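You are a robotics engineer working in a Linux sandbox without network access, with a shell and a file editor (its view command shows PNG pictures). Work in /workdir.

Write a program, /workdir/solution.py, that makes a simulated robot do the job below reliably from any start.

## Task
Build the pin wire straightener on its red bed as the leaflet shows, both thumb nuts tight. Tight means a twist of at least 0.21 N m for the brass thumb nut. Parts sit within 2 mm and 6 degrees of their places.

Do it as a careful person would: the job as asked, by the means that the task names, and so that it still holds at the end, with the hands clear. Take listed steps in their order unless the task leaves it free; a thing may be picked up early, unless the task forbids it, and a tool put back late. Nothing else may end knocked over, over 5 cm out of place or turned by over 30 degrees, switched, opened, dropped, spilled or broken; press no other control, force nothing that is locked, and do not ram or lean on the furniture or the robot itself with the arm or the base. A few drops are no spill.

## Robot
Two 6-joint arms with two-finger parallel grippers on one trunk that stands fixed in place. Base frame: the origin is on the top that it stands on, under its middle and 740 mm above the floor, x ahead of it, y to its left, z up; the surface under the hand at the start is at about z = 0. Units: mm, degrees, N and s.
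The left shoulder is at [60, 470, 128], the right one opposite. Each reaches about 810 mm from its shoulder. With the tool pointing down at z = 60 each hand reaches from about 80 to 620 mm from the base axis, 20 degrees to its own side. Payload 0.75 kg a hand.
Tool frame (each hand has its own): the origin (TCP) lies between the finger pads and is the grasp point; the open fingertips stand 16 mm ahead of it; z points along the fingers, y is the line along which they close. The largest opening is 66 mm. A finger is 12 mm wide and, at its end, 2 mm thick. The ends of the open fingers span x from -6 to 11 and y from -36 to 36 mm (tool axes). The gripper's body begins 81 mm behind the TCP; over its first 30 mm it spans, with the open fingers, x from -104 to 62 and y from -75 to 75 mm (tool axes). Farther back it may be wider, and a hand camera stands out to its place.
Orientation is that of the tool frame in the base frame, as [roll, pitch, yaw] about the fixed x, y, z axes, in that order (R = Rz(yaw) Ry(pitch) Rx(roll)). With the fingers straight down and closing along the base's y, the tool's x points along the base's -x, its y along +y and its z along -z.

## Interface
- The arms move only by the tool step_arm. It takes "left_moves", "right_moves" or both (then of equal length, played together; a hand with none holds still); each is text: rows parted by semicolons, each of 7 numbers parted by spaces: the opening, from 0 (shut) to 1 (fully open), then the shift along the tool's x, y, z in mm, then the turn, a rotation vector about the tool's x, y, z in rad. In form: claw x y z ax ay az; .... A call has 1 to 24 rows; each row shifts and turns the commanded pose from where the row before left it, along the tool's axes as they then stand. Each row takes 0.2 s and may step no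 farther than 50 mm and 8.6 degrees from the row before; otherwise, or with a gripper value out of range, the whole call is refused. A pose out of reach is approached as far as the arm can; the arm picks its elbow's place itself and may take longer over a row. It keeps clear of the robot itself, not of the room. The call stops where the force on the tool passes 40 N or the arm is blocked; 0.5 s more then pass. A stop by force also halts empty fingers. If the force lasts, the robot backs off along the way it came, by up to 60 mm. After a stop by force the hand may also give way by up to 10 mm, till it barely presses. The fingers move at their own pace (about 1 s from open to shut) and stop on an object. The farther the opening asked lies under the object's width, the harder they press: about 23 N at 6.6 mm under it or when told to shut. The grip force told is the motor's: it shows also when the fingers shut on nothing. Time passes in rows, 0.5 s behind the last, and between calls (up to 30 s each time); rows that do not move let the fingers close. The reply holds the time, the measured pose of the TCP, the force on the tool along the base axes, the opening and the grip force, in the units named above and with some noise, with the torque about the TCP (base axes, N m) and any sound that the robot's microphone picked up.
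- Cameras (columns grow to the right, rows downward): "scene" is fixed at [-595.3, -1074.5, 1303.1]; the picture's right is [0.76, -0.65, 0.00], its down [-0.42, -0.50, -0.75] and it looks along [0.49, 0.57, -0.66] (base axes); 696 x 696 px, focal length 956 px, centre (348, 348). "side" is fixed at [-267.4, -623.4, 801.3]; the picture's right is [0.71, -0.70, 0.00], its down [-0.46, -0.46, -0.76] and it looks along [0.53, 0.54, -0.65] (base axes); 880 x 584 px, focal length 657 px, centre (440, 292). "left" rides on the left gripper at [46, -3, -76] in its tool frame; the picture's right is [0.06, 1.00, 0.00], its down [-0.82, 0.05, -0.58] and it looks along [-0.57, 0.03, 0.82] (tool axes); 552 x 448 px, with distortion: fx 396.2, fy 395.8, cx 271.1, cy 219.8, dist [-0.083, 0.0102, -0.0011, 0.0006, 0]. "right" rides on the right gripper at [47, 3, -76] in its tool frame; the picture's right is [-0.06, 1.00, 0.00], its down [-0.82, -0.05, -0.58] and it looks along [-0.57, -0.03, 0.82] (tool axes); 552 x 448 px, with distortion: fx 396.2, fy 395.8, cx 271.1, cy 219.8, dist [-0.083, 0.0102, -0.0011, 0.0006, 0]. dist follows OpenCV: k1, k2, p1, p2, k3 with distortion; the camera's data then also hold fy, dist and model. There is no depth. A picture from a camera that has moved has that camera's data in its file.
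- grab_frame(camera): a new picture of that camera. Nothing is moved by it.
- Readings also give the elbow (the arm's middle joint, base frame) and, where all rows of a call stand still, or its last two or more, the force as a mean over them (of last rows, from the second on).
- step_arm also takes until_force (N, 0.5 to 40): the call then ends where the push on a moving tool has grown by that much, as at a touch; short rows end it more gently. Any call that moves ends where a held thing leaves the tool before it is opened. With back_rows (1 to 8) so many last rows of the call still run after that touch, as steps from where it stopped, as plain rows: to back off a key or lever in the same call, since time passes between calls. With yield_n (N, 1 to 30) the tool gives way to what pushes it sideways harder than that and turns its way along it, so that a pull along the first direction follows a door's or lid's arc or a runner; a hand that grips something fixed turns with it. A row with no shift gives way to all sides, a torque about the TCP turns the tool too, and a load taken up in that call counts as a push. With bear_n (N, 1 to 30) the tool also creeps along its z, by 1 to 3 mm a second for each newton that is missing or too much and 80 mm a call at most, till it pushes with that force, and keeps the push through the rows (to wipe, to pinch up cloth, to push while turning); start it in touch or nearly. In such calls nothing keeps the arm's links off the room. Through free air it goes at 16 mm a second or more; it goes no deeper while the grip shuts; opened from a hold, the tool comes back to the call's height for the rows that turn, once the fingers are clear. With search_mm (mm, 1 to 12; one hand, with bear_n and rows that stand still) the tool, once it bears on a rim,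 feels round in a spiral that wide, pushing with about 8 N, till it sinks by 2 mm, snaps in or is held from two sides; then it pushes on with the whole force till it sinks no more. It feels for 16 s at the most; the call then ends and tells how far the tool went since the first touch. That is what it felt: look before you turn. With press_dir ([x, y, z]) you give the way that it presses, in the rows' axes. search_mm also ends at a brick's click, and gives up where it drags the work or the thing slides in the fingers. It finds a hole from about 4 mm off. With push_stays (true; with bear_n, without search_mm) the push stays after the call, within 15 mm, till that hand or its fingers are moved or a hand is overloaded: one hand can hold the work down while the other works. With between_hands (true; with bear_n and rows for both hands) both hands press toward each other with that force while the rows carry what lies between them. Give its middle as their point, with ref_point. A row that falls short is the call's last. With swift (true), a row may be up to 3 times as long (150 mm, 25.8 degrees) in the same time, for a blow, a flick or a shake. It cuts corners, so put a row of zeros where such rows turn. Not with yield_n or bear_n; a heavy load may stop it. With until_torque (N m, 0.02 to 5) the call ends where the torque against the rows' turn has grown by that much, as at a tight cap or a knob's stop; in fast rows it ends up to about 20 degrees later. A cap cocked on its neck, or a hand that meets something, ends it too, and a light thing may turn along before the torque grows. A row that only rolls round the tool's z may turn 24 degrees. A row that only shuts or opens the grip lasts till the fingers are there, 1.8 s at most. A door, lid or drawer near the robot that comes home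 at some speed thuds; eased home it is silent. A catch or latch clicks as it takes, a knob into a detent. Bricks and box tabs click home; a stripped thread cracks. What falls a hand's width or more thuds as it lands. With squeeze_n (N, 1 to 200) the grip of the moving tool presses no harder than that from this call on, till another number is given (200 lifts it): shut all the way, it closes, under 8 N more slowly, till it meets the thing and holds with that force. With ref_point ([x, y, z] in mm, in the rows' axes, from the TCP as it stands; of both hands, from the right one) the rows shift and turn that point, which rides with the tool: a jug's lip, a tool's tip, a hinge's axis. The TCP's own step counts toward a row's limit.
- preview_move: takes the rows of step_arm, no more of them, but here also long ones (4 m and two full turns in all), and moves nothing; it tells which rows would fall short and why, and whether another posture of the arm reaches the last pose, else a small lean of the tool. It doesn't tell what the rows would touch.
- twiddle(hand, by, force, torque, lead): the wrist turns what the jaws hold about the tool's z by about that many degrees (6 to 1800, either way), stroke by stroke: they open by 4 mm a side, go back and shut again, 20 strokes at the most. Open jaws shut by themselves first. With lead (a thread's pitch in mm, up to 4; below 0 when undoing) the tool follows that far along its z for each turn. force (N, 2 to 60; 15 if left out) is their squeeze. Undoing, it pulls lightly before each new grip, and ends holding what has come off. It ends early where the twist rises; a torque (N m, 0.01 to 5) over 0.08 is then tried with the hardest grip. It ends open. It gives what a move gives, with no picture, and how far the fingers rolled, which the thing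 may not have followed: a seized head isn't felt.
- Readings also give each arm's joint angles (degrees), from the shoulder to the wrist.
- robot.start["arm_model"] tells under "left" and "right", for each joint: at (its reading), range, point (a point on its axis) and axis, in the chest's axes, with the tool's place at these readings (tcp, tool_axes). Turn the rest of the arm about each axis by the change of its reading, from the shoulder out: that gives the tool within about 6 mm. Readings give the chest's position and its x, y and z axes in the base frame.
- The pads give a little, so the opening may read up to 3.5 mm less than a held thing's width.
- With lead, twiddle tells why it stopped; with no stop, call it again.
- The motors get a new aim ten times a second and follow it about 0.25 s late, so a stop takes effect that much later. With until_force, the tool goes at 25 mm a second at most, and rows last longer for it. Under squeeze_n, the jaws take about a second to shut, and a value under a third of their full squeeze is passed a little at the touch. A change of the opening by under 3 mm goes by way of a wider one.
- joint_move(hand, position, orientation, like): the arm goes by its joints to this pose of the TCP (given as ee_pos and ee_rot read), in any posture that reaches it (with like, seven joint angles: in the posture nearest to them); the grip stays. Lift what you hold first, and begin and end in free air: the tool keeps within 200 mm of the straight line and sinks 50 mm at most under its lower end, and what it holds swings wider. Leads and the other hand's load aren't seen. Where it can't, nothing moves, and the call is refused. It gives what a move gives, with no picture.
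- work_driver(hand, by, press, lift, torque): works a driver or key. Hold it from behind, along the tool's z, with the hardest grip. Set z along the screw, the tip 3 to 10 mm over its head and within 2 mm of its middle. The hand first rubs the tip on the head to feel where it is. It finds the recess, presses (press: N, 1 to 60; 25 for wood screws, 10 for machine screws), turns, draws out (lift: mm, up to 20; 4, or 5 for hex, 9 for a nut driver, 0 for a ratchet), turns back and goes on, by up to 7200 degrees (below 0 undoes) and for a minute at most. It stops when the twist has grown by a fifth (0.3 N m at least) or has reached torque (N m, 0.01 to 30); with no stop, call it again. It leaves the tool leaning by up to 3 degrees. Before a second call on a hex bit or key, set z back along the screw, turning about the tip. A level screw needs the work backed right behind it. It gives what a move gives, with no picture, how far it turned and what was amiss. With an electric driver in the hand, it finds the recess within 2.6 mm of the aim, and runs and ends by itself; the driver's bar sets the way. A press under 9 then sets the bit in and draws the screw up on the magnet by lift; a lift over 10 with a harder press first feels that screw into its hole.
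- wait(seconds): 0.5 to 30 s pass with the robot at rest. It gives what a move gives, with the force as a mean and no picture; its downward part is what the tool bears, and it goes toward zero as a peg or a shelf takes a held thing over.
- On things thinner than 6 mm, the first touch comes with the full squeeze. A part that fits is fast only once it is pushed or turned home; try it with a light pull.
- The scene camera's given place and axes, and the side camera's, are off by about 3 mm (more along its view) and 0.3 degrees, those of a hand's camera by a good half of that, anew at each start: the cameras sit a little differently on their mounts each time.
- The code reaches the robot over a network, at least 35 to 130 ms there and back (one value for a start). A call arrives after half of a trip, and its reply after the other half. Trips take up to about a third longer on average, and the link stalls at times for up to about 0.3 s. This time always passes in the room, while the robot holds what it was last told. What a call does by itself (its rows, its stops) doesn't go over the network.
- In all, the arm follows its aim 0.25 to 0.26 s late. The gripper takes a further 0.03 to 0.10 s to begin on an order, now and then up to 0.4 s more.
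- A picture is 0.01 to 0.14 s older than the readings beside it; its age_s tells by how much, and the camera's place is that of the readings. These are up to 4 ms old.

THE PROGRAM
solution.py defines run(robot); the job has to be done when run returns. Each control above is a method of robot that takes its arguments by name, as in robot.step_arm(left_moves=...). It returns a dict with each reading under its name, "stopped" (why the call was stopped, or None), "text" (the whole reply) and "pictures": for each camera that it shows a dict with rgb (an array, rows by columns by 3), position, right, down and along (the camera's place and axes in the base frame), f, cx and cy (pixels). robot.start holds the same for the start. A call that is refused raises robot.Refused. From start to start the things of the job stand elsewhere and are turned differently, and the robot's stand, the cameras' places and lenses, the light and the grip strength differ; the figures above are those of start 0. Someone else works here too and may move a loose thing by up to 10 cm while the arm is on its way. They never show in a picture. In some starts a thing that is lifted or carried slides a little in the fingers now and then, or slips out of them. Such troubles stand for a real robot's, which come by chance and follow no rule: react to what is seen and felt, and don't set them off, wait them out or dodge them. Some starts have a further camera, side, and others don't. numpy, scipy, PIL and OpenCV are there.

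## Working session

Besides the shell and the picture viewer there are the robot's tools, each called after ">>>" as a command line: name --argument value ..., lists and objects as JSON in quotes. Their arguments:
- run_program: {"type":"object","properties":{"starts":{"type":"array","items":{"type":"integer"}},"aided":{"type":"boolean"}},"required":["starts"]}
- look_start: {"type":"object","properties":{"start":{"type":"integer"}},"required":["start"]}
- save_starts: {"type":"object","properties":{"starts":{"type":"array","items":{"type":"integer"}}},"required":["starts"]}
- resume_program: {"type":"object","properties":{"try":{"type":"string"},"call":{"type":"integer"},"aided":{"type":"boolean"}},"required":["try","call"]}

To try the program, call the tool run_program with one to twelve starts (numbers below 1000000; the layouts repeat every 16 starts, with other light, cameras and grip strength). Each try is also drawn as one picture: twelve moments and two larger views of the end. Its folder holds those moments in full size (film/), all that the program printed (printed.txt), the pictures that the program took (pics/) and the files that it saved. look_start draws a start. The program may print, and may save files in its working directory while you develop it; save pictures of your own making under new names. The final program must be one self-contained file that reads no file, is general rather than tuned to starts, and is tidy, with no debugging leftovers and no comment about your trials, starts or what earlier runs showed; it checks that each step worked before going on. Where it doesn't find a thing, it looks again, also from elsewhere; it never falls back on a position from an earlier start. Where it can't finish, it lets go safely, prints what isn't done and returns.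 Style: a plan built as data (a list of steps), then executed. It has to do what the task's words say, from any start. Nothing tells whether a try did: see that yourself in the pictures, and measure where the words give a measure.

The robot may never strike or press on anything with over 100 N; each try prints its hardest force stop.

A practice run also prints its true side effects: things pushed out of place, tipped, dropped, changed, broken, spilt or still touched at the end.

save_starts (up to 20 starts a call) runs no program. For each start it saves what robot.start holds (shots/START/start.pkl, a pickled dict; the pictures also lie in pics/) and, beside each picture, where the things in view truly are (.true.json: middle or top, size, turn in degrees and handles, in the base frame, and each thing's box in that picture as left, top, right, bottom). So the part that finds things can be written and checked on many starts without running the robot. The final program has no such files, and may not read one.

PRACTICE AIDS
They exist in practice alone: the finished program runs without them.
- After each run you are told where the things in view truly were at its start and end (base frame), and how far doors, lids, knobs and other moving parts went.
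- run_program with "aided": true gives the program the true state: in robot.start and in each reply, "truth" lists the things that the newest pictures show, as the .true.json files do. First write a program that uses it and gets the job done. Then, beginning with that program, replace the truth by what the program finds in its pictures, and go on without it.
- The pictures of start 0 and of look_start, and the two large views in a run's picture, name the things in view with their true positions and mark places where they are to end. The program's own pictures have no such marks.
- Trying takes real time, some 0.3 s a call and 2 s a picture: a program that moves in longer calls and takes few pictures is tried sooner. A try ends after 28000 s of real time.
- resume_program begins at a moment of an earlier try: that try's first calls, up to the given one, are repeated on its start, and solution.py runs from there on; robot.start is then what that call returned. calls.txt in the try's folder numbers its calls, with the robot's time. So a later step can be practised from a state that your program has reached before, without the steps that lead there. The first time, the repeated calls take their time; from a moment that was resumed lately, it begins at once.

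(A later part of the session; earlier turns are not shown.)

View /workdir/v/leaf.png

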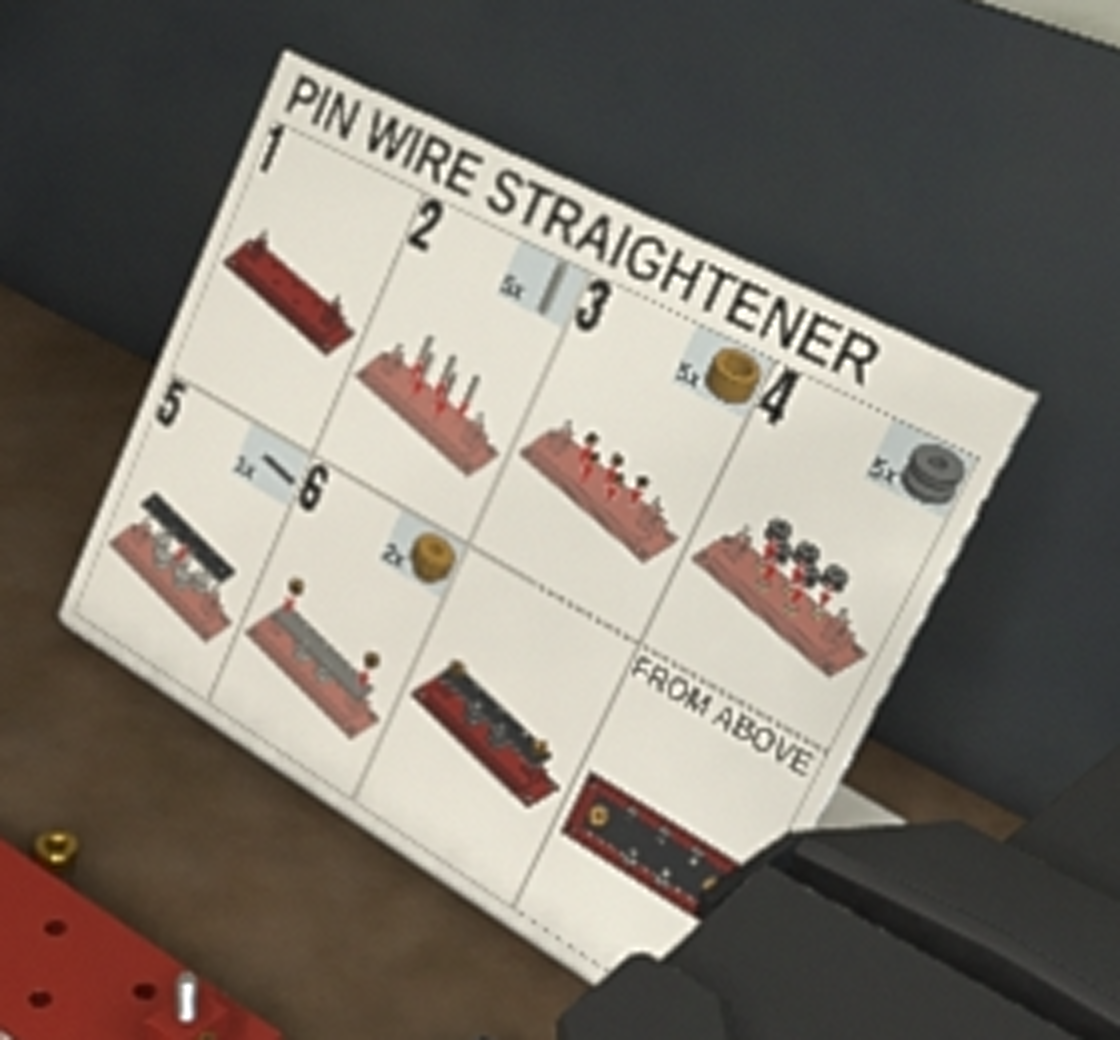

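View /workdir/v/sc0.png

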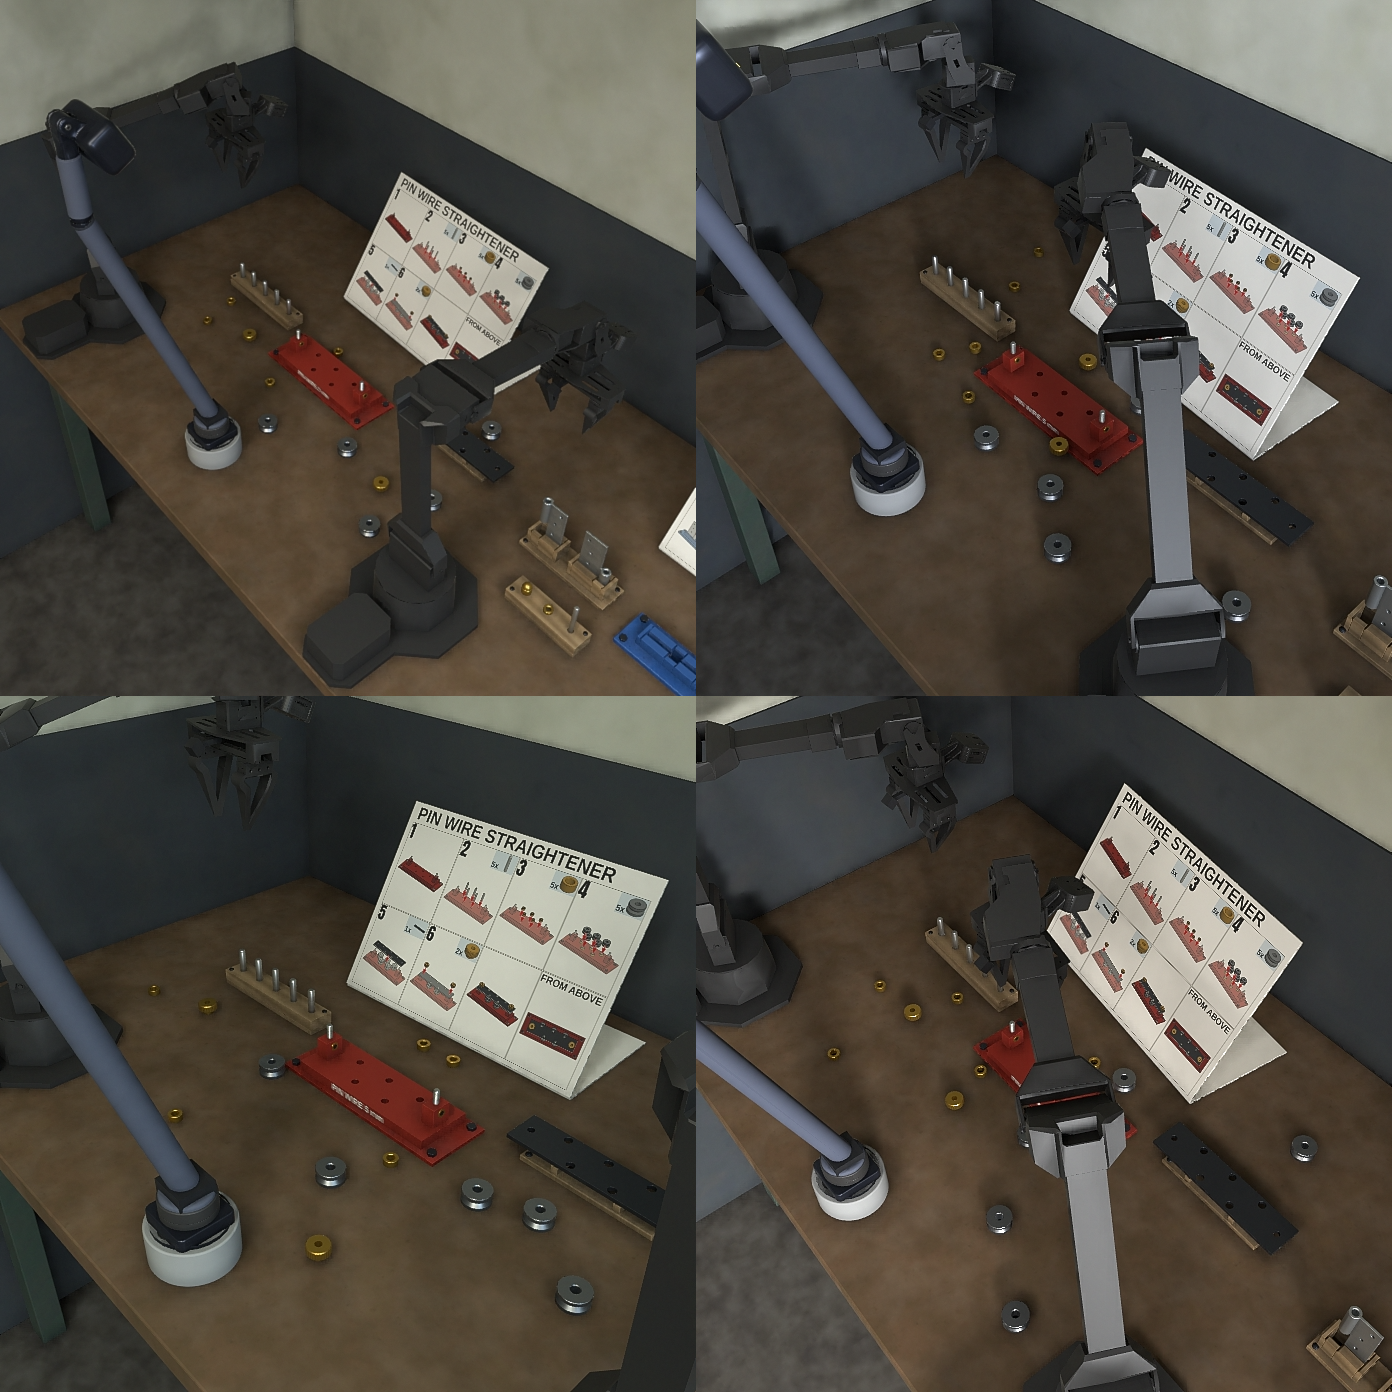

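View /workdir/v/sc1.png

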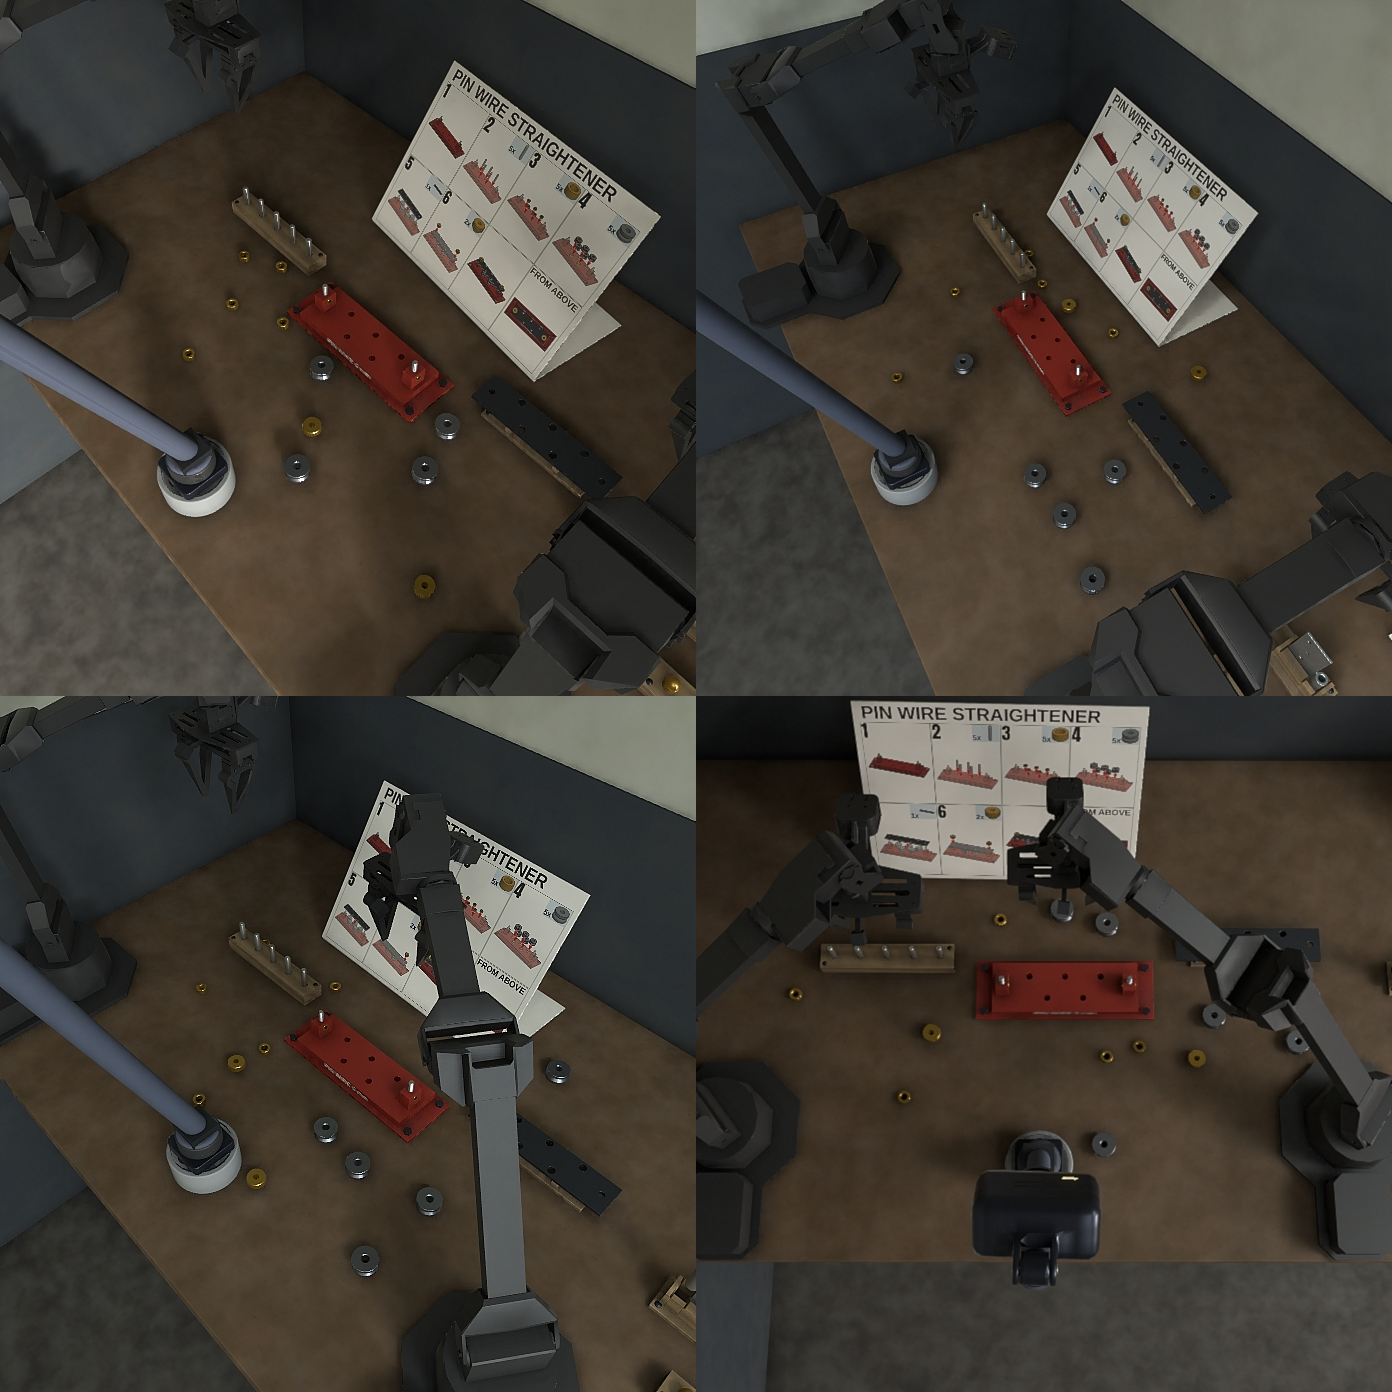

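View /workdir/v/sc3.png

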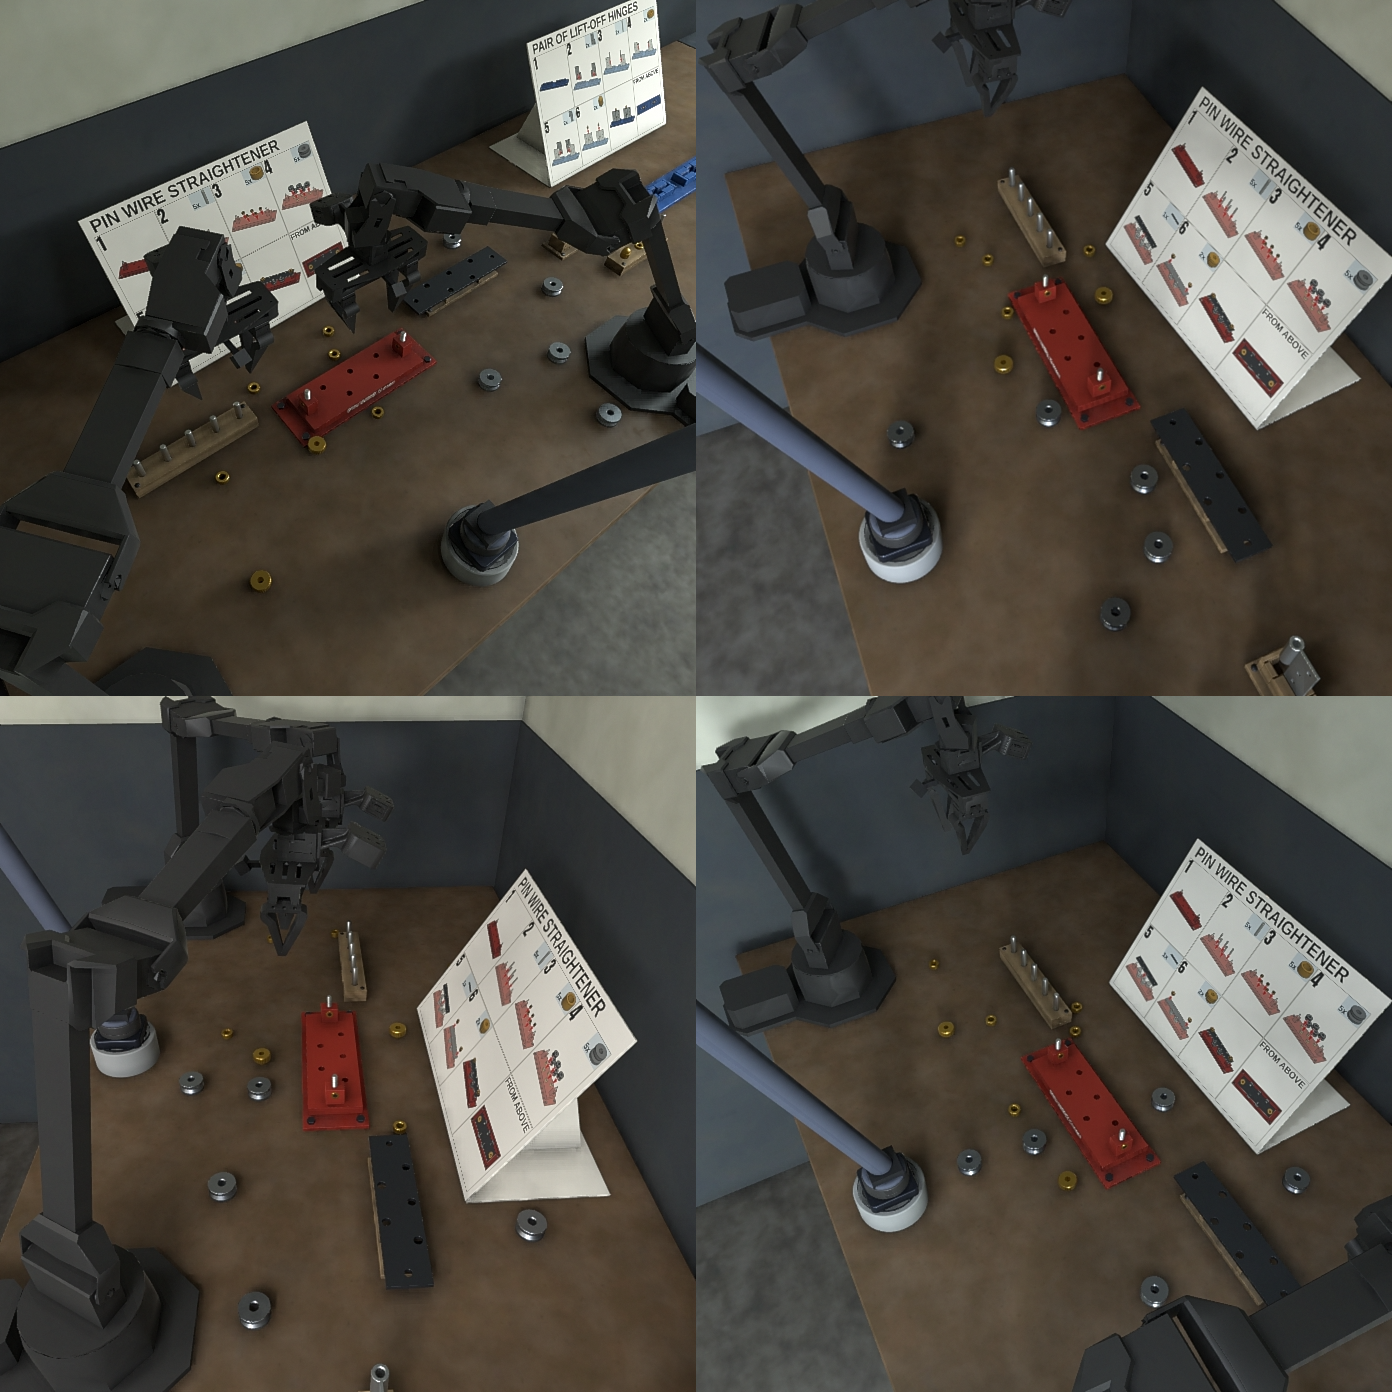

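```bash
cd /workdir; python3 -c "
import json
for i in range(16):
    t=json.load(open(f'shots/{i}/pics/000_scene.true.json'))['things']
    print(i)
    for n in sorted(set(x['name'] for x in t)):
        print('   ',n,[tuple(int(v) for v in x['centre'][:2]) for x in t if x['name']==n], [x['yaw'] for x in t if x['name']==n] if 'plate' in n else '')
"
```

```text
0
    black bridge plate [(350, -280)] [-90.0]
    brass spacer [(195, 316), (183, 76), (80, 233), (271, 338), (345, 60)] 
    grooved roller [(185, -158), (421, -298), (98, -321), (218, -348), (110, -16)] 
    roller axle [(330, 374), (330, 332), (330, 290), (330, 248), (330, 206)] 
1
    black bridge plate [(350, -330)] [-90.0]
    brass spacer [(271, 144), (422, 221), (521, 268), (192, 63), (217, 170)] 
    grooved roller [(101, -238), (378, -128), (156, -25), (207, -452), (163, -156)] 
    roller axle [(330, 324), (330, 282), (330, 240), (330, 198), (330, 156)] 
2
    black bridge plate [(400, -230)] [-90.0]
    brass spacer [(256, 493), (458, 102), (251, -41), (459, 47), (108, 204)] 
    grooved roller [(262, 201), (279, -152), (241, -311), (181, -13), (305, -219)] 
    roller axle [(380, 424), (380, 382), (380, 340), (380, 298), (380, 256)] 
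3
    black bridge plate [(400, -330)] [-90.0]
    brass spacer [(410, -46), (323, 200), (238, 303), (263, 53), (103, 225)] 
    grooved roller [(247, -90), (129, -172), (421, -102), (541, -357), (62, -295)] 
    roller axle [(380, 324), (380, 282), (380, 240), (380, 198), (380, 156)] 
4
    black bridge plate [(400, -280)] [-90.0]
    brass spacer [(262, 135), (115, 186), (226, 221), (337, 230), (306, 291)] 
    grooved roller [(336, -408), (241, -200), (112, -78), (249, 25), (314, -173)] 
    roller axle [(380, 374), (380, 332), (380, 290), (380, 248), (380, 206)] 
5
    black bridge plate [(400, -180)] [-90.0]
    brass spacer [(416, 345), (398, 258), (58, 187), (236, 323), (453, 82)] 
    grooved roller [(174, 153), (179, -105), (171, -292), (186, -186), (295, -162)] 
    roller axle [(380, 474), (380, 432), (380, 390), (380, 348), (380, 306)] 
6
    black bridge plate [(350, -330)] [-90.0]
    brass spacer [(361, 302), (195, 104), (205, 289), (58, 96), (376, 128)] 
    grooved roller [(158, -83), (150, -159), (57, -267), (496, -258), (180, -268)] 
    roller axle [(330, 324), (330, 282), (330, 240), (330, 198), (330, 156)] 
7
    black bridge plate [(350, -330)] [-90.0]
    brass spacer [(398, 63), (107, 208), (171, -104), (272, 385), (187, -156)] 
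    grooved roller [(412, -36), (33, -98), (235, -273), (389, -108), (193, -402)] 
    roller axle [(330, 324), (330, 282), (330, 240), (330, 198), (330, 156)] 
8
    black bridge plate [(350, -330)] [-90.0]
    brass spacer [(221, 92), (205, 52), (225, 136), (90, -117), (144, 5)] 
    grooved roller [(83, -337), (190, -50), (270, -199), (172, -371), (359, -161)] 
    roller axle [(330, 324), (330, 282), (330, 240), (330, 198), (330, 156)] 
9
    black bridge plate [(400, -280)] [-90.0]
    brass spacer [(412, -33), (199, 289), (415, 66), (247, 310), (162, 43)] 
    grooved roller [(206, -248), (239, -433), (196, -162), (288, -151), (264, 21)] 
    roller axle [(380, 374), (380, 332), (380, 290), (380, 248), (380, 206)] 
10
    black bridge plate [(400, -330)] [-90.0]
    brass spacer [(354, 110), (277, 202), (418, 159), (262, -135), (201, 179)] 
    grooved roller [(153, 4), (179, -98), (229, -295), (324, -278), (485, -306)] 
    roller axle [(380, 324), (380, 282), (380, 240), (380, 198), (380, 156)] 
11
    black bridge plate [(350, -330)] [-90.0]
    brass spacer [(150, -16), (351, 70), (248, 232), (199, 154), (290, 110)] 
    grooved roller [(407, -150), (465, -300), (231, -328), (155, 67), (136, -187)] 
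    roller axle [(330, 324), (330, 282), (330, 240), (330, 198), (330, 156)] 
12
    black bridge plate [(400, -330)] [-90.0]
    brass spacer [(262, -32), (313, 229), (401, -46), (425, 104), (450, -70)] 
    grooved roller [(197, -222), (281, -473), (493, -411), (31, -326), (166, -360)] 
    roller axle [(380, 324), (380, 282), (380, 240), (380, 198), (380, 156)] 
13
    black bridge plate [(400, -80)] [-90.0]
    brass spacer [(553, 441), (280, 434), (267, 312), (252, 494), (445, 387)] 
    grooved roller [(208, -190), (326, -39), (297, -134), (250, 109), (45, 158)] 
    roller axle [(380, 574), (380, 532), (380, 490), (380, 448), (380, 406)] 
14
    black bridge plate [(400, -330)] [-90.0]
    brass spacer [(355, 374), (421, -185), (156, 47), (222, 359), (575, 232)] 
    grooved roller [(226, -455), (176, -282), (217, -97), (563, -364), (112, -79)] 
    roller axle [(380, 324), (380, 282), (380, 240), (380, 198), (380, 156)] 
15
    black bridge plate [(400, -280)] [-90.0]
    brass spacer [(225, 58), (238, 430), (392, 157), (423, 206), (274, 250)] 
    grooved roller [(121, 1), (257, -293), (443, -37), (224, -12), (534, -251)] 
    roller axle [(380, 374), (380, 332), (380, 290), (380, 248), (380, 206)] 
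```

```bash
cd /workdir; cat > solution.py <<'EOF'
import numpy as np, pickle, os, time
from scipy.spatial.transform import Rotation as Rot
def pose(r,h):
    return np.array(r[h+'_ee_pos'],float), Rot.from_euler('xyz',r[h+'_ee_rot'],degrees=True).as_matrix()
DOWN=np.diag([-1.,1,-1])
def run(robot):
    print(os.getcwd(), os.listdir('.'))
    log=[]
    cmd={h:pose(robot.start,h) for h in('left','right')}
    def go(h,p,R=DOWN,g=1.0,step=25):
        p=np.array(p,float); p0,R0=cmd[h]
        rv=Rot.from_matrix(R0.T@R).as_rotvec()
        n=int(max(1,np.ceil(np.linalg.norm(p-p0)/step),np.ceil(np.linalg.norm(rv)/0.1)))
        rows=[];Rc=R0
        for i in range(n):
            d=Rc.T@(p-p0)/n
            rows.append(f"{g} "+" ".join(f"{v:.4f}" for v in [*d,*(rv/n)]))
            Rc=Rc@Rot.from_rotvec(rv/n).as_matrix()
        t=time.time()
        r=robot.step_arm(**{h+'_moves':';'.join(rows)})
        cmd[h]=(p,R)
        q,Q=pose(r,h)
        print(h,r['time'],p,'err',(q-p).round(1),np.degrees(Rot.from_matrix(Q@R.T).as_rotvec()).round(1),r[h+'_contact_force'],r['stopped'],list(r['pictures']),round(time.time()-t,2))
        log.append(('go',h,p,R,r))
        return r
    def snap(h):
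        t=time.time()
        r=robot.grab_frame(camera=h); log.append(('pic',h,r)); print('pic',r['time'] if 'time' in r else None,round(time.time()-t,2)); return r
    r=go('left',cmd['left'][0],cmd['left'][1]); print(r['text']); print(r.keys())
    go('left',cmd['left'][0],cmd['left'][1])
    go('left',cmd['left'][0],cmd['left'][1])
    go('left',[330,290,150]); r=snap('left'); print(r['text']); print(r.keys())
    go('left',[330,290,90]); snap('left')
    go('left',[280,100,150]); snap('left')
    go('left',[260,0,150]); snap('left')
    go('left',[260,0,150]); 
    go('left',[260,0,100]); snap('left')
    go('left',[300,0,80]); snap('left')
    for d in [1,2,3,4,6,8,7,6,5,4,2,0]:
        go('left',[300,d,80])
    for d in [1,2,3,4,6,8,7,6,5,4,2,0]:
        go('left',[300+d,0,80])
    go('left',[300,0,160])
    go('left',[280,300,200])
    go('right',[320,-280,160]); snap('right')
    go('right',[350,-280,80]); snap('right')
    go('right',[185,-158,120]); snap('right')
    go('right',[185,-158,50]); snap('right')
    go('right',[185,-158,150])
    go('right',[260,0,150]); snap('right')
    go('right',[260,-90,100]); snap('right')
    pickle.dump(log,open('log.pkl','wb'))
EOF
```

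```text
(no output)
```

>>> run_program --starts '[0]'

```text
start 0: the program ran to its end; ended at 51 s after 55 calls; force stops 0; side effects: none; picture: runs/002_start0/film.png
truly, at the start (base frame, mm): roller axle middle [330.0, 374.0, 34.0], turned -90.0 degrees; brass spacer middle [195.0, 316.0, 5.0], turned -106.0 degrees; grooved roller middle [185.0, -158.0, 9.0], turned -65.0 degrees; roller axle middle [330.0, 332.0, 34.0], turned -90.0 degrees; brass spacer middle [183.0, 76.0, 5.0], turned -138.0 degrees; grooved roller middle [421.0, -298.0, 9.0], turned 11.0 degrees; roller axle middle [330.0, 290.0, 34.0], turned -90.0 degrees; brass spacer middle [80.0, 233.0, 5.0], turned -74.0 degrees; grooved roller middle [98.0, -321.0, 9.0], turned 170.0 degrees; roller axle middle [330.0, 248.0, 34.0], turned -90.0 degrees; brass spacer middle [271.0, 338.0, 5.0], turned 104.0 degrees; grooved roller middle [218.0, -348.0, 9.0], turned -75.0 degrees; roller axle middle [330.0, 206.0, 34.0], turned -90.0 degrees; brass spacer middle [345.0, 60.0, 5.0], turned -140.0 degrees; grooved roller middle [110.0, -16.0, 9.0], turned 1.0 degrees; black bridge plate middle [350.0, -280.0, 21.0], turned -90.0 degrees
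truly, at the end (base frame, mm): roller axle middle [330.0, 374.0, 34.0], turned -90.0 degrees; brass spacer middle [195.0, 316.0, 5.0], turned -106.0 degrees; grooved roller middle [185.0, -158.0, 9.0], turned -65.0 degrees; roller axle middle [330.0, 332.0, 34.0], turned -90.0 degrees; brass spacer middle [183.0, 76.0, 5.0], turned -138.0 degrees; grooved roller middle [421.0, -298.0, 9.0], turned 11.0 degrees; roller axle middle [330.0, 290.0, 34.0], turned -90.0 degrees; brass spacer middle [80.0, 233.0, 5.0], turned -74.0 degrees; grooved roller middle [98.0, -321.0, 9.0], turned 170.0 degrees; roller axle middle [330.0, 248.0, 34.0], turned -90.0 degrees; brass spacer middle [271.0, 338.0, 5.0], turned 104.0 degrees; grooved roller middle [218.0, -348.0, 9.0], turned -75.0 degrees; roller axle middle [330.0, 206.0, 34.0], turned -90.0 degrees; brass spacer middle [345.0, 60.0, 5.0], turned -140.0 degrees; grooved roller middle [110.0, -16.0, 9.0], turned 1.0 degrees; black bridge plate middle [350.0, -280.0, 21.0], turned -90.0 degrees
0.8 [300.   5.  80.] err [ -1.3   2.4 -11. ] [ 1.2  0.3 -0.2] [-0.2, 1.1, -1.6] None [] 0.73
left 21.6 [300.   4.  80.] err [-0.7  2.1 -8.2] [ 1.   0.2 -0.2] [-1.9, 2.8, -1.4] None [] 0.68
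left 22.4 [300.   2.  80.] err [ 0.4  2.  -4. ] [ 0.5 -0.  -0.2] [-1.9, 4.4, -1.2] None [] 0.7
left 23.2 [300.   0.  80.] err [ 0.4  2.1 -1.3] [ 0.2 -0.2 -0.1] [-1.7, 5.5, -0.8] None [] 1.33
left 24.0 [301.   0.  80.] err [-0.3  1.6 -1.2] [ 0.2 -0.2 -0.1] [-2.0, 5.4, -1.1] None [] 0.78
left 24.8 [302.   0.  80.] err [-1.2  1.4 -1.3] [ 0.3 -0.2 -0.1] [-1.6, 4.6, 0.0] None [] 0.8
left 25.6 [303.   0.  80.] err [-1.7  0.9 -1.5] [ 0.3 -0.2 -0.2] [-3.6, 5.1, -0.5] None [] 0.78
left 26.5 [304.   0.  80.] err [-2.2  0.8 -1.9] [ 0.3 -0.2 -0.2] [-2.1, 5.9, -1.2] None [] 0.82
left 27.3 [306.   0.  80.] err [-2.3  0.5 -1.4] [ 0.3 -0.2 -0.2] [-2.5, 4.5, -0.5] None [] 0.79
left 28.1 [308.   0.  80.] err [-1.5  0.5 -1.4] [ 0.3 -0.2 -0.2] [-3.5, 5.7, -1.4] None [] 0.85
left 28.9 [307.   0.  80.] err [-0.5  0.4 -1.4] [ 0.3 -0.2 -0.2] [-1.2, 4.5, -0.4] None [] 1.18
left 29.7 [306.   0.  80.] err [ 0.5  0.4 -1.4] [ 0.3 -0.2 -0.2] [-1.3, 3.2, -0.3] None [] 0.65
left 30.5 [305.   0.  80.] err [ 1.5  0.4 -1.4] [ 0.3 -0.2 -0.2] [-0.6, 0.5, 0.1] None [] 0.68
left 31.3 [304.   0.  80.] err [ 2.5  0.4 -1.5] [ 0.3 -0.2 -0.1] [1.5, -2.2, 1.2] None [] 0.69
left 32.1 [302.   0.  80.] err [ 1.5  0.4 -3.8] [ 0.5 -0.1 -0.1] [2.1, -3.9, 0.0] None [] 0.72
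left 32.9 [300.   0.  80.] err [ 1.4  0.7 -6.6] [ 0.8  0.1 -0.1] [1.4, -3.6, -0.5] None [] 0.73
left 34.4 [300.   0. 160.] err [  0.6   0.9 -11.8] [ 1.4  0.4 -0.1] [-0.3, 1.9, -2.5] None [] 1.31
left 37.5 [280. 300. 200.] err [ 2.2 -2.1 -0.3] [ 0.1 -0.1 -0.1] [2.6, -1.9, 0.6] None [] 3.21
right 40.0 [ 320. -280.  160.] err [ 0.7 -2.1  2.2] [-0.4 -0.3  0.3] [-0.6, -1.0, -0.9] None [] 2.05
pic None 1.59
right 41.5 [ 350. -280.   80.] err [ 1.2 -0.2  4.3] [-0.3 -0.5  0.2] [-0.2, 0.4, 0.9] None [] 1.12
pic None 1.27
right 44.0 [ 185. -158.  120.] err [ 1.  -3.5 -3.5] [-0.7 -0.5 -0. ] [-0.9, -2.4, -1.7] None [] 1.97
pic None 1.33
right 45.3 [ 185. -158.   50.] err [2.4 0.2 0.3] [-0.3 -0.7  0.1] [-0.1, 0.5, 0.8] None [] 1.1
pic None 1.65
right 46.8 [ 185. -158.  150.] err [  2.2  -3.3 -11.3] [-1.7 -0.3 -0.2] [-0.1, 0.4, -1.8] None [] 1.27
right 48.8 [260.   0. 150.] err [-1.2 -1.7 -5.2] [-0.9 -0.7 -0.1] [-1.6, -4.8, -1.0] None [] 1.55
pic None 1.31
right 50.6 [260. -90. 100.] err [  1.6  -0.1 -10.8] [-1.8 -0.1 -0.2] [1.8, 3.8, 0.0] None [] 1.47
pic None 1.57
```

```bash
cd /workdir; ls runs/002_start0 runs/002_start0/pics; head -80 runs/002_start0/printed.txt; head -8 runs/002_start0/calls.txt | cut -c1-250; python3 -c "
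import cv2,glob,numpy as np
f=sorted(glob.glob('runs/002_start0/pics/*.png'));print(f)
"
```

```text
runs/002_start0:
calls.txt
film
film.png
log.pkl
pics
printed.txt
solution.py

runs/002_start0/pics:
000_left.json
000_left.png
000_right.json
000_right.png
000_scene.json
000_scene.png
000_side.json
000_side.png
005_left.json
005_left.png
008_left.json
008_left.png
010_left.json
010_left.png
012_left.json
012_left.png
016_left.json
016_left.png
018_left.json
018_left.png
051_right.json
051_right.png
053_right.json
053_right.png
055_right.json
055_right.png
058_right.json
058_right.png
061_right.json
061_right.png
064_right.json
064_right.png
/workdir/runs/002_start0 ['.link', 'solution.py', 'printed.txt', 'pics']
left 0.8 [287.2 304.7 334. ] err [0. 0. 0.] [0. 0. 0.] [2.4, -0.1, 1.8] None [] 0.76
time: 0.8
left_ee_pos: [287.2, 304.7, 334.0]
left_ee_rot: [179.5, -0.6, -180.0]
left_contact_force: [2.4, -0.1, 1.8]
left_mean force: [1.12, -0.71, 1.25]
left_ft_torque: [0.05, 0.07, 0.01]
left_grip_width: 65.4
left_finger_force: 0.1
left_joint angles: [36.1, -11.1, 0.0, 81.7, 0.0, 110.2, 36.0]
left_elbow: [62.2, 469.2, 433.4]
right_ee_pos: [395.4, -469.4, 204.1]
right_ee_rot: [-179.9, -0.7, -179.7]
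right_contact_force: [-1.3, -0.6, -0.7]
right_mean force: [-1.13, -0.04, -0.85]
right_ft_torque: [-0.02, -0.05, 0.01]
right_grip_width: 66.0
right_finger_force: 0.1
right_joint angles: [0.2, -3.9, 0.0, 99.1, -0.1, 85.5, -0.2]
right_elbow: [99.1, -469.4, 431.9]
left joints allow a turn about the tool's z of: [210.0, -130.0]
chest position: [-0.3, 0.1, 127.9]
chest axes: [[1.0, 0.0, 0.0], [0.0, 1.0, 0.0], [0.0, 0.0, 1.0]]
dict_keys(['stopped', 'text', 'time', 'left_ee_pos', 'left_ee_rot', 'left_contact_force', 'left_mean force', 'left_ft_torque', 'left_grip_width', 'left_finger_force', 'left_joint angles', 'left_elbow', 'right_ee_pos', 'right_ee_rot', 'right_contact_force', 'right_mean force', 'right_ft_torque', 'right_grip_width', 'right_finger_force', 'right_joint angles', 'right_elbow', "left joints allow a turn about the tool's z of", 'chest position', 'chest axes', 'pictures'])
left 1.7 [287.2 304.7 334. ] err [ 0.   0.  -0.1] [0. 0. 0.] [0.9, -1.5, 0.5] None [] 0.7
left 2.5 [287.2 304.7 334. ] err [ 0.   0.  -0.1] [-0.1  0.   0. ] [0.8, -1.0, 1.8] None [] 0.71
left 4.7 [330. 290. 150.] err [ 0.8 -1.2  4.8] [-0.4 -0.5 -0.2] [-0.5, -0.2, 1.3] None [] 1.73
pic None 1.61
taken
dict_keys(['stopped', 'text', 'taken', 'pictures'])
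left 6.0 [330. 290.  90.] err [ 0.9 -1.2  4.2] [-0.4 -0.5 -0.2] [0.2, -0.6, 2.7] None [] 1.0
pic None 1.66
left 8.6 [280. 100. 150.] err [-0.8  2.  -1.1] [ 0.1 -0.1 -0.2] [-1.0, 2.9, -0.7] None [] 1.91
pic None 1.33
left 10.3 [260.   0. 150.] err [ 0.   1.9 -1.7] [ 0.3 -0.2 -0.3] [-1.8, 4.5, -1.8] None [] 1.39
pic None 1.27
left 11.2 [260.   0. 150.] err [ 0.2  1.2 -1.3] [ 0.2 -0.2 -0.3] [-2.8, 3.8, -1.7] None [] 0.78
left 12.2 [260.   0. 100.] err [ 1.3 -0.2  3.4] [-0.2 -0.4 -0.2] [-0.2, -0.1, 1.2] None [] 1.28
pic None 1.19
left 13.4 [300.   0.  80.] err [ 0.2  3.6 -1.5] [0.6 0.  0.1] [-2.6, 5.0, 0.1] None [] 0.98
pic None 1.33
left 14.3 [300.   1.  80.] err [ 0.7  1.9 -1.6] [ 0.4 -0.1  0. ] [-0.6, 2.5, 0.6] None [] 0.79
left 15.1 [300.   2.  80.] err [ 1.   0.4 -1.7] [ 0.3 -0.1  0. ] [0.0, -0.4, 0.2] None [] 0.81
left 15.9 [300.   3.  80.] err [ 0.9 -0.9 -1.7] [ 0.2 -0.2  0. ] [2.5, -2.3, 1.0] None [] 0.74
left 16.7 [300.   4.  80.] err [ 0.3 -0.9 -3.7] [ 0.5 -0.  -0.1] [2.7, -4.5, 0.5] None [] 0.7
left 17.5 [300.   6.  80.] err [-0.6 -0.9 -7.4] [ 0.9  0.2 -0.2] [2.0, -4.4, -0.1] None [] 1.31
left 18.4 [300.   8.  80.] err [ -1.4  -0.6 -11.5] [ 1.2  0.3 -0.2] [3.9, -4.9, -0.3] None [] 0.7
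left 19.2 [300.   7.  80.] err [ -1.4   0.5 -11.5] [ 1.2  0.3 -0.2] [1.7, -3.9, -0.2] None [] 0.7
left 20.0 [300.   6.  80.] err [ -1.4   1.5 -11.3] [ 1.2  0.3 -0.2] [0.2, 1.4, -1.7] None [] 0.66
left 20.8 [300.   5.  80.] err [ -1.3   2.4 -11. ] [ 1.2  0.3 -0.2] [-0.2, 1.1, -1.6] None [] 0.73
left 21.6 [300.   4.  80.] err [-0.7  2.1 -8.2] [ 1.   0.2 -0.2] [-1.9, 2.8, -1.4] None [] 0.68
left 22.4 [300.   2.  80.] err [ 0.4  2.  -4. ] [ 0.5 -0.  -0.2] [-1.9, 4.4, -1.2] None [] 0.7
left 23.2 [300.   0.  80.] err [ 0.4  2.1 -1.3] [ 0.2 -0.2 -0.1] [-1.7, 5.5, -0.8] None [] 1.33
left 24.0 [301.   0.  80.] err [-0.3  1.6 -1.2] [ 0.2 -0.2 -0.1] [-2.0, 5.4, -1.1] None [] 0.78
left 24.8 [302.   0.  80.] err [-1.2  1.4 -1.3] [ 0.3 -0.2 -0.1] [-1.6, 4.6, 0.0] None [] 0.8
left 25.6 [303.   0.  80.] err [-1.7  0.9 -1.5] [ 0.3 -0.2 -0.2] [-3.6, 5.1, -0.5] None [] 0.78
left 26.5 [304.   0.  80.] err [-2.2  0.8 -1.9] [ 0.3 -0.2 -0.2] [-2.1, 5.9, -1.2] None [] 0.82
left 27.3 [306.   0.  80.] err [-2.3  0.5 -1.4] [ 0.3 -0.2 -0.2] [-2.5, 4.5, -0.5] None [] 0.79
left 28.1 [308.   0.  80.] err [-1.5  0.5 -1.4] [ 0.3 -0.2 -0.2] [-3.5, 5.7, -1.4] None [] 0.85
left 28.9 [307.   0.  80.] err [-0.5  0.4 -1.4] [ 0.3 -0.2 -0.2] [-1.2, 4.5, -0.4] None [] 1.18
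left 29.7 [306.   0.  80.] err [ 0.5  0.4 -1.4] [ 0.3 -0.2 -0.2] [-1.3, 3.2, -0.3] None [] 0.65
left 30.5 [305.   0.  80.] err [ 1.5  0.4 -1.4] [ 0.3 -0.2 -0.2] [-0.6, 0.5, 0.1] None [] 0.68
left 31.3 [304.   0.  80.] err [ 2.5  0.4 -1.5] [ 0.3 -0.2 -0.1] [1.5, -2.2, 1.2] None [] 0.69
left 32.1 [302.   0.  80.] err [ 1.5  0.4 -3.8] [ 0.5 -0.1 -0.1] [2.1, -3.9, 0.0] None [] 0.72
left 32.9 [300.   0.  80.] err [ 1.4  0.7 -6.6] [ 0.8  0.1 -0.1] [1.4, -3.6, -0.5] None [] 0.73
left 34.4 [300.   0. 160.] err [  0.6   0.9 -11.8] [ 1.4  0.4 -0.1] [-0.3, 1.9, -2.5] None [] 1.31
left 37.5 [280. 300. 200.] err [ 2.2 -2.1 -0.3] [ 0.1 -0.1 -0.1] [2.6, -1.9, 0.6] None [] 3.21
right 40.0 [ 320. -280.  160.] err [ 0.7 -2.1  2.2] [-0.4 -0.3  0.3] [-0.6, -1.0, -0.9] None [] 2.05
pic None 1.59
right 41.5 [ 350. -280.   80.] err [ 1.2 -0.2  4.3] [-0.3 -0.5  0.2] [-0.2, 0.4, 0.9] None [] 1.12
pic None 1.27
right 44.0 [ 185. -158.  120.] err [ 1.  -3.5 -3.5] [-0.7 -0.5 -0. ] [-0.9, -2.4, -1.7] None [] 1.97
pic None 1.33
right 45.3 [ 185. -158.   50.] err [2.4 0.2 0.3] [-0.3 -0.7  0.1] [-0.1, 0.5, 0.8] None [] 1.1
pic None 1.65
right 46.8 [ 185. -158.  150.] err [  2.2  -3.3 -11.3] [-1.7 -0.3 -0.2] [-0.1, 0.4, -1.8] None [] 1.27
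right 48.8 [260.   0. 150.] err [-1.2 -1.7 -5.2] [-0.9 -0.7 -0.1] [-1.6, -4.8, -1.0] None [] 1.55
pic None 1.31
right 50.6 [260. -90. 100.] err [  1.6  -0.1 -10.8] [-1.8 -0.1 -0.2] [1.8, 3.8, 0.0] None [] 1.47
1 0.8 s step_arm
2 1.7 s step_arm
3 2.5 s step_arm
4 4.7 s step_arm
5 4.8 s grab_frame
6 6.0 s step_arm
7 6.2 s grab_frame
8 8.6 s step_arm
['runs/002_start0/pics/000_left.png', 'runs/002_start0/pics/000_right.png', 'runs/002_start0/pics/000_scene.png', 'runs/002_start0/pics/000_side.png', 'runs/002_start0/pics/005_left.png', 'runs/002_start0/pics/008_left.png', 'runs/002_start0/pics/010_left.png', 'runs/002_start0/pics/012_left.png', 'runs/002_start0/pics/016_left.png', 'runs/002_start0/pics/018_left.png', 'runs/002_start0/pics/051_right.png', 'runs/002_start0/pics/053_right.png', 'runs/002_start0/pics/055_right.png', 'runs/002_start0/pics/058_right.png', 'runs/002_start0/pics/061_right.png', 'runs/002_start0/pics/064_right.png']
```

```bash
cd /workdir; cat > mont.py <<'EOF'
import sys,cv2,numpy as np,glob,os
# usage: mont.py out cols scale files...
out,cols,sc=sys.argv[1],int(sys.argv[2]),float(sys.argv[3])
ims=[]
for f in sys.argv[4:]:
    a=cv2.imread(f); a=cv2.resize(a,None,fx=sc,fy=sc,interpolation=cv2.INTER_AREA if sc<1 else cv2.INTER_CUBIC)
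    cv2.putText(a,os.path.basename(f)[:-4],(3,a.shape[0]-5),0,0.45,(0,255,255),1); ims.append(a)
H=max(a.shape[0] for a in ims);W=max(a.shape[1] for a in ims)
ims=[cv2.copyMakeBorder(a,0,H-a.shape[0],0,W-a.shape[1],cv2.BORDER_CONSTANT) for a in ims]
while len(ims)%cols: ims.append(np.zeros_like(ims[0]))
cv2.imwrite(out,np.vstack([np.hstack(ims[i:i+cols]) for i in range(0,len(ims),cols)]))
EOF
P=runs/002_start0/pics; python3 mont.py v/m.png 3 1 $P/0[01][1-9]_left.png $P/010_left.png;  python3 mont.py v/m2.png 3 1 $P/0[56]*_right.png
```

```text
(no output)
```

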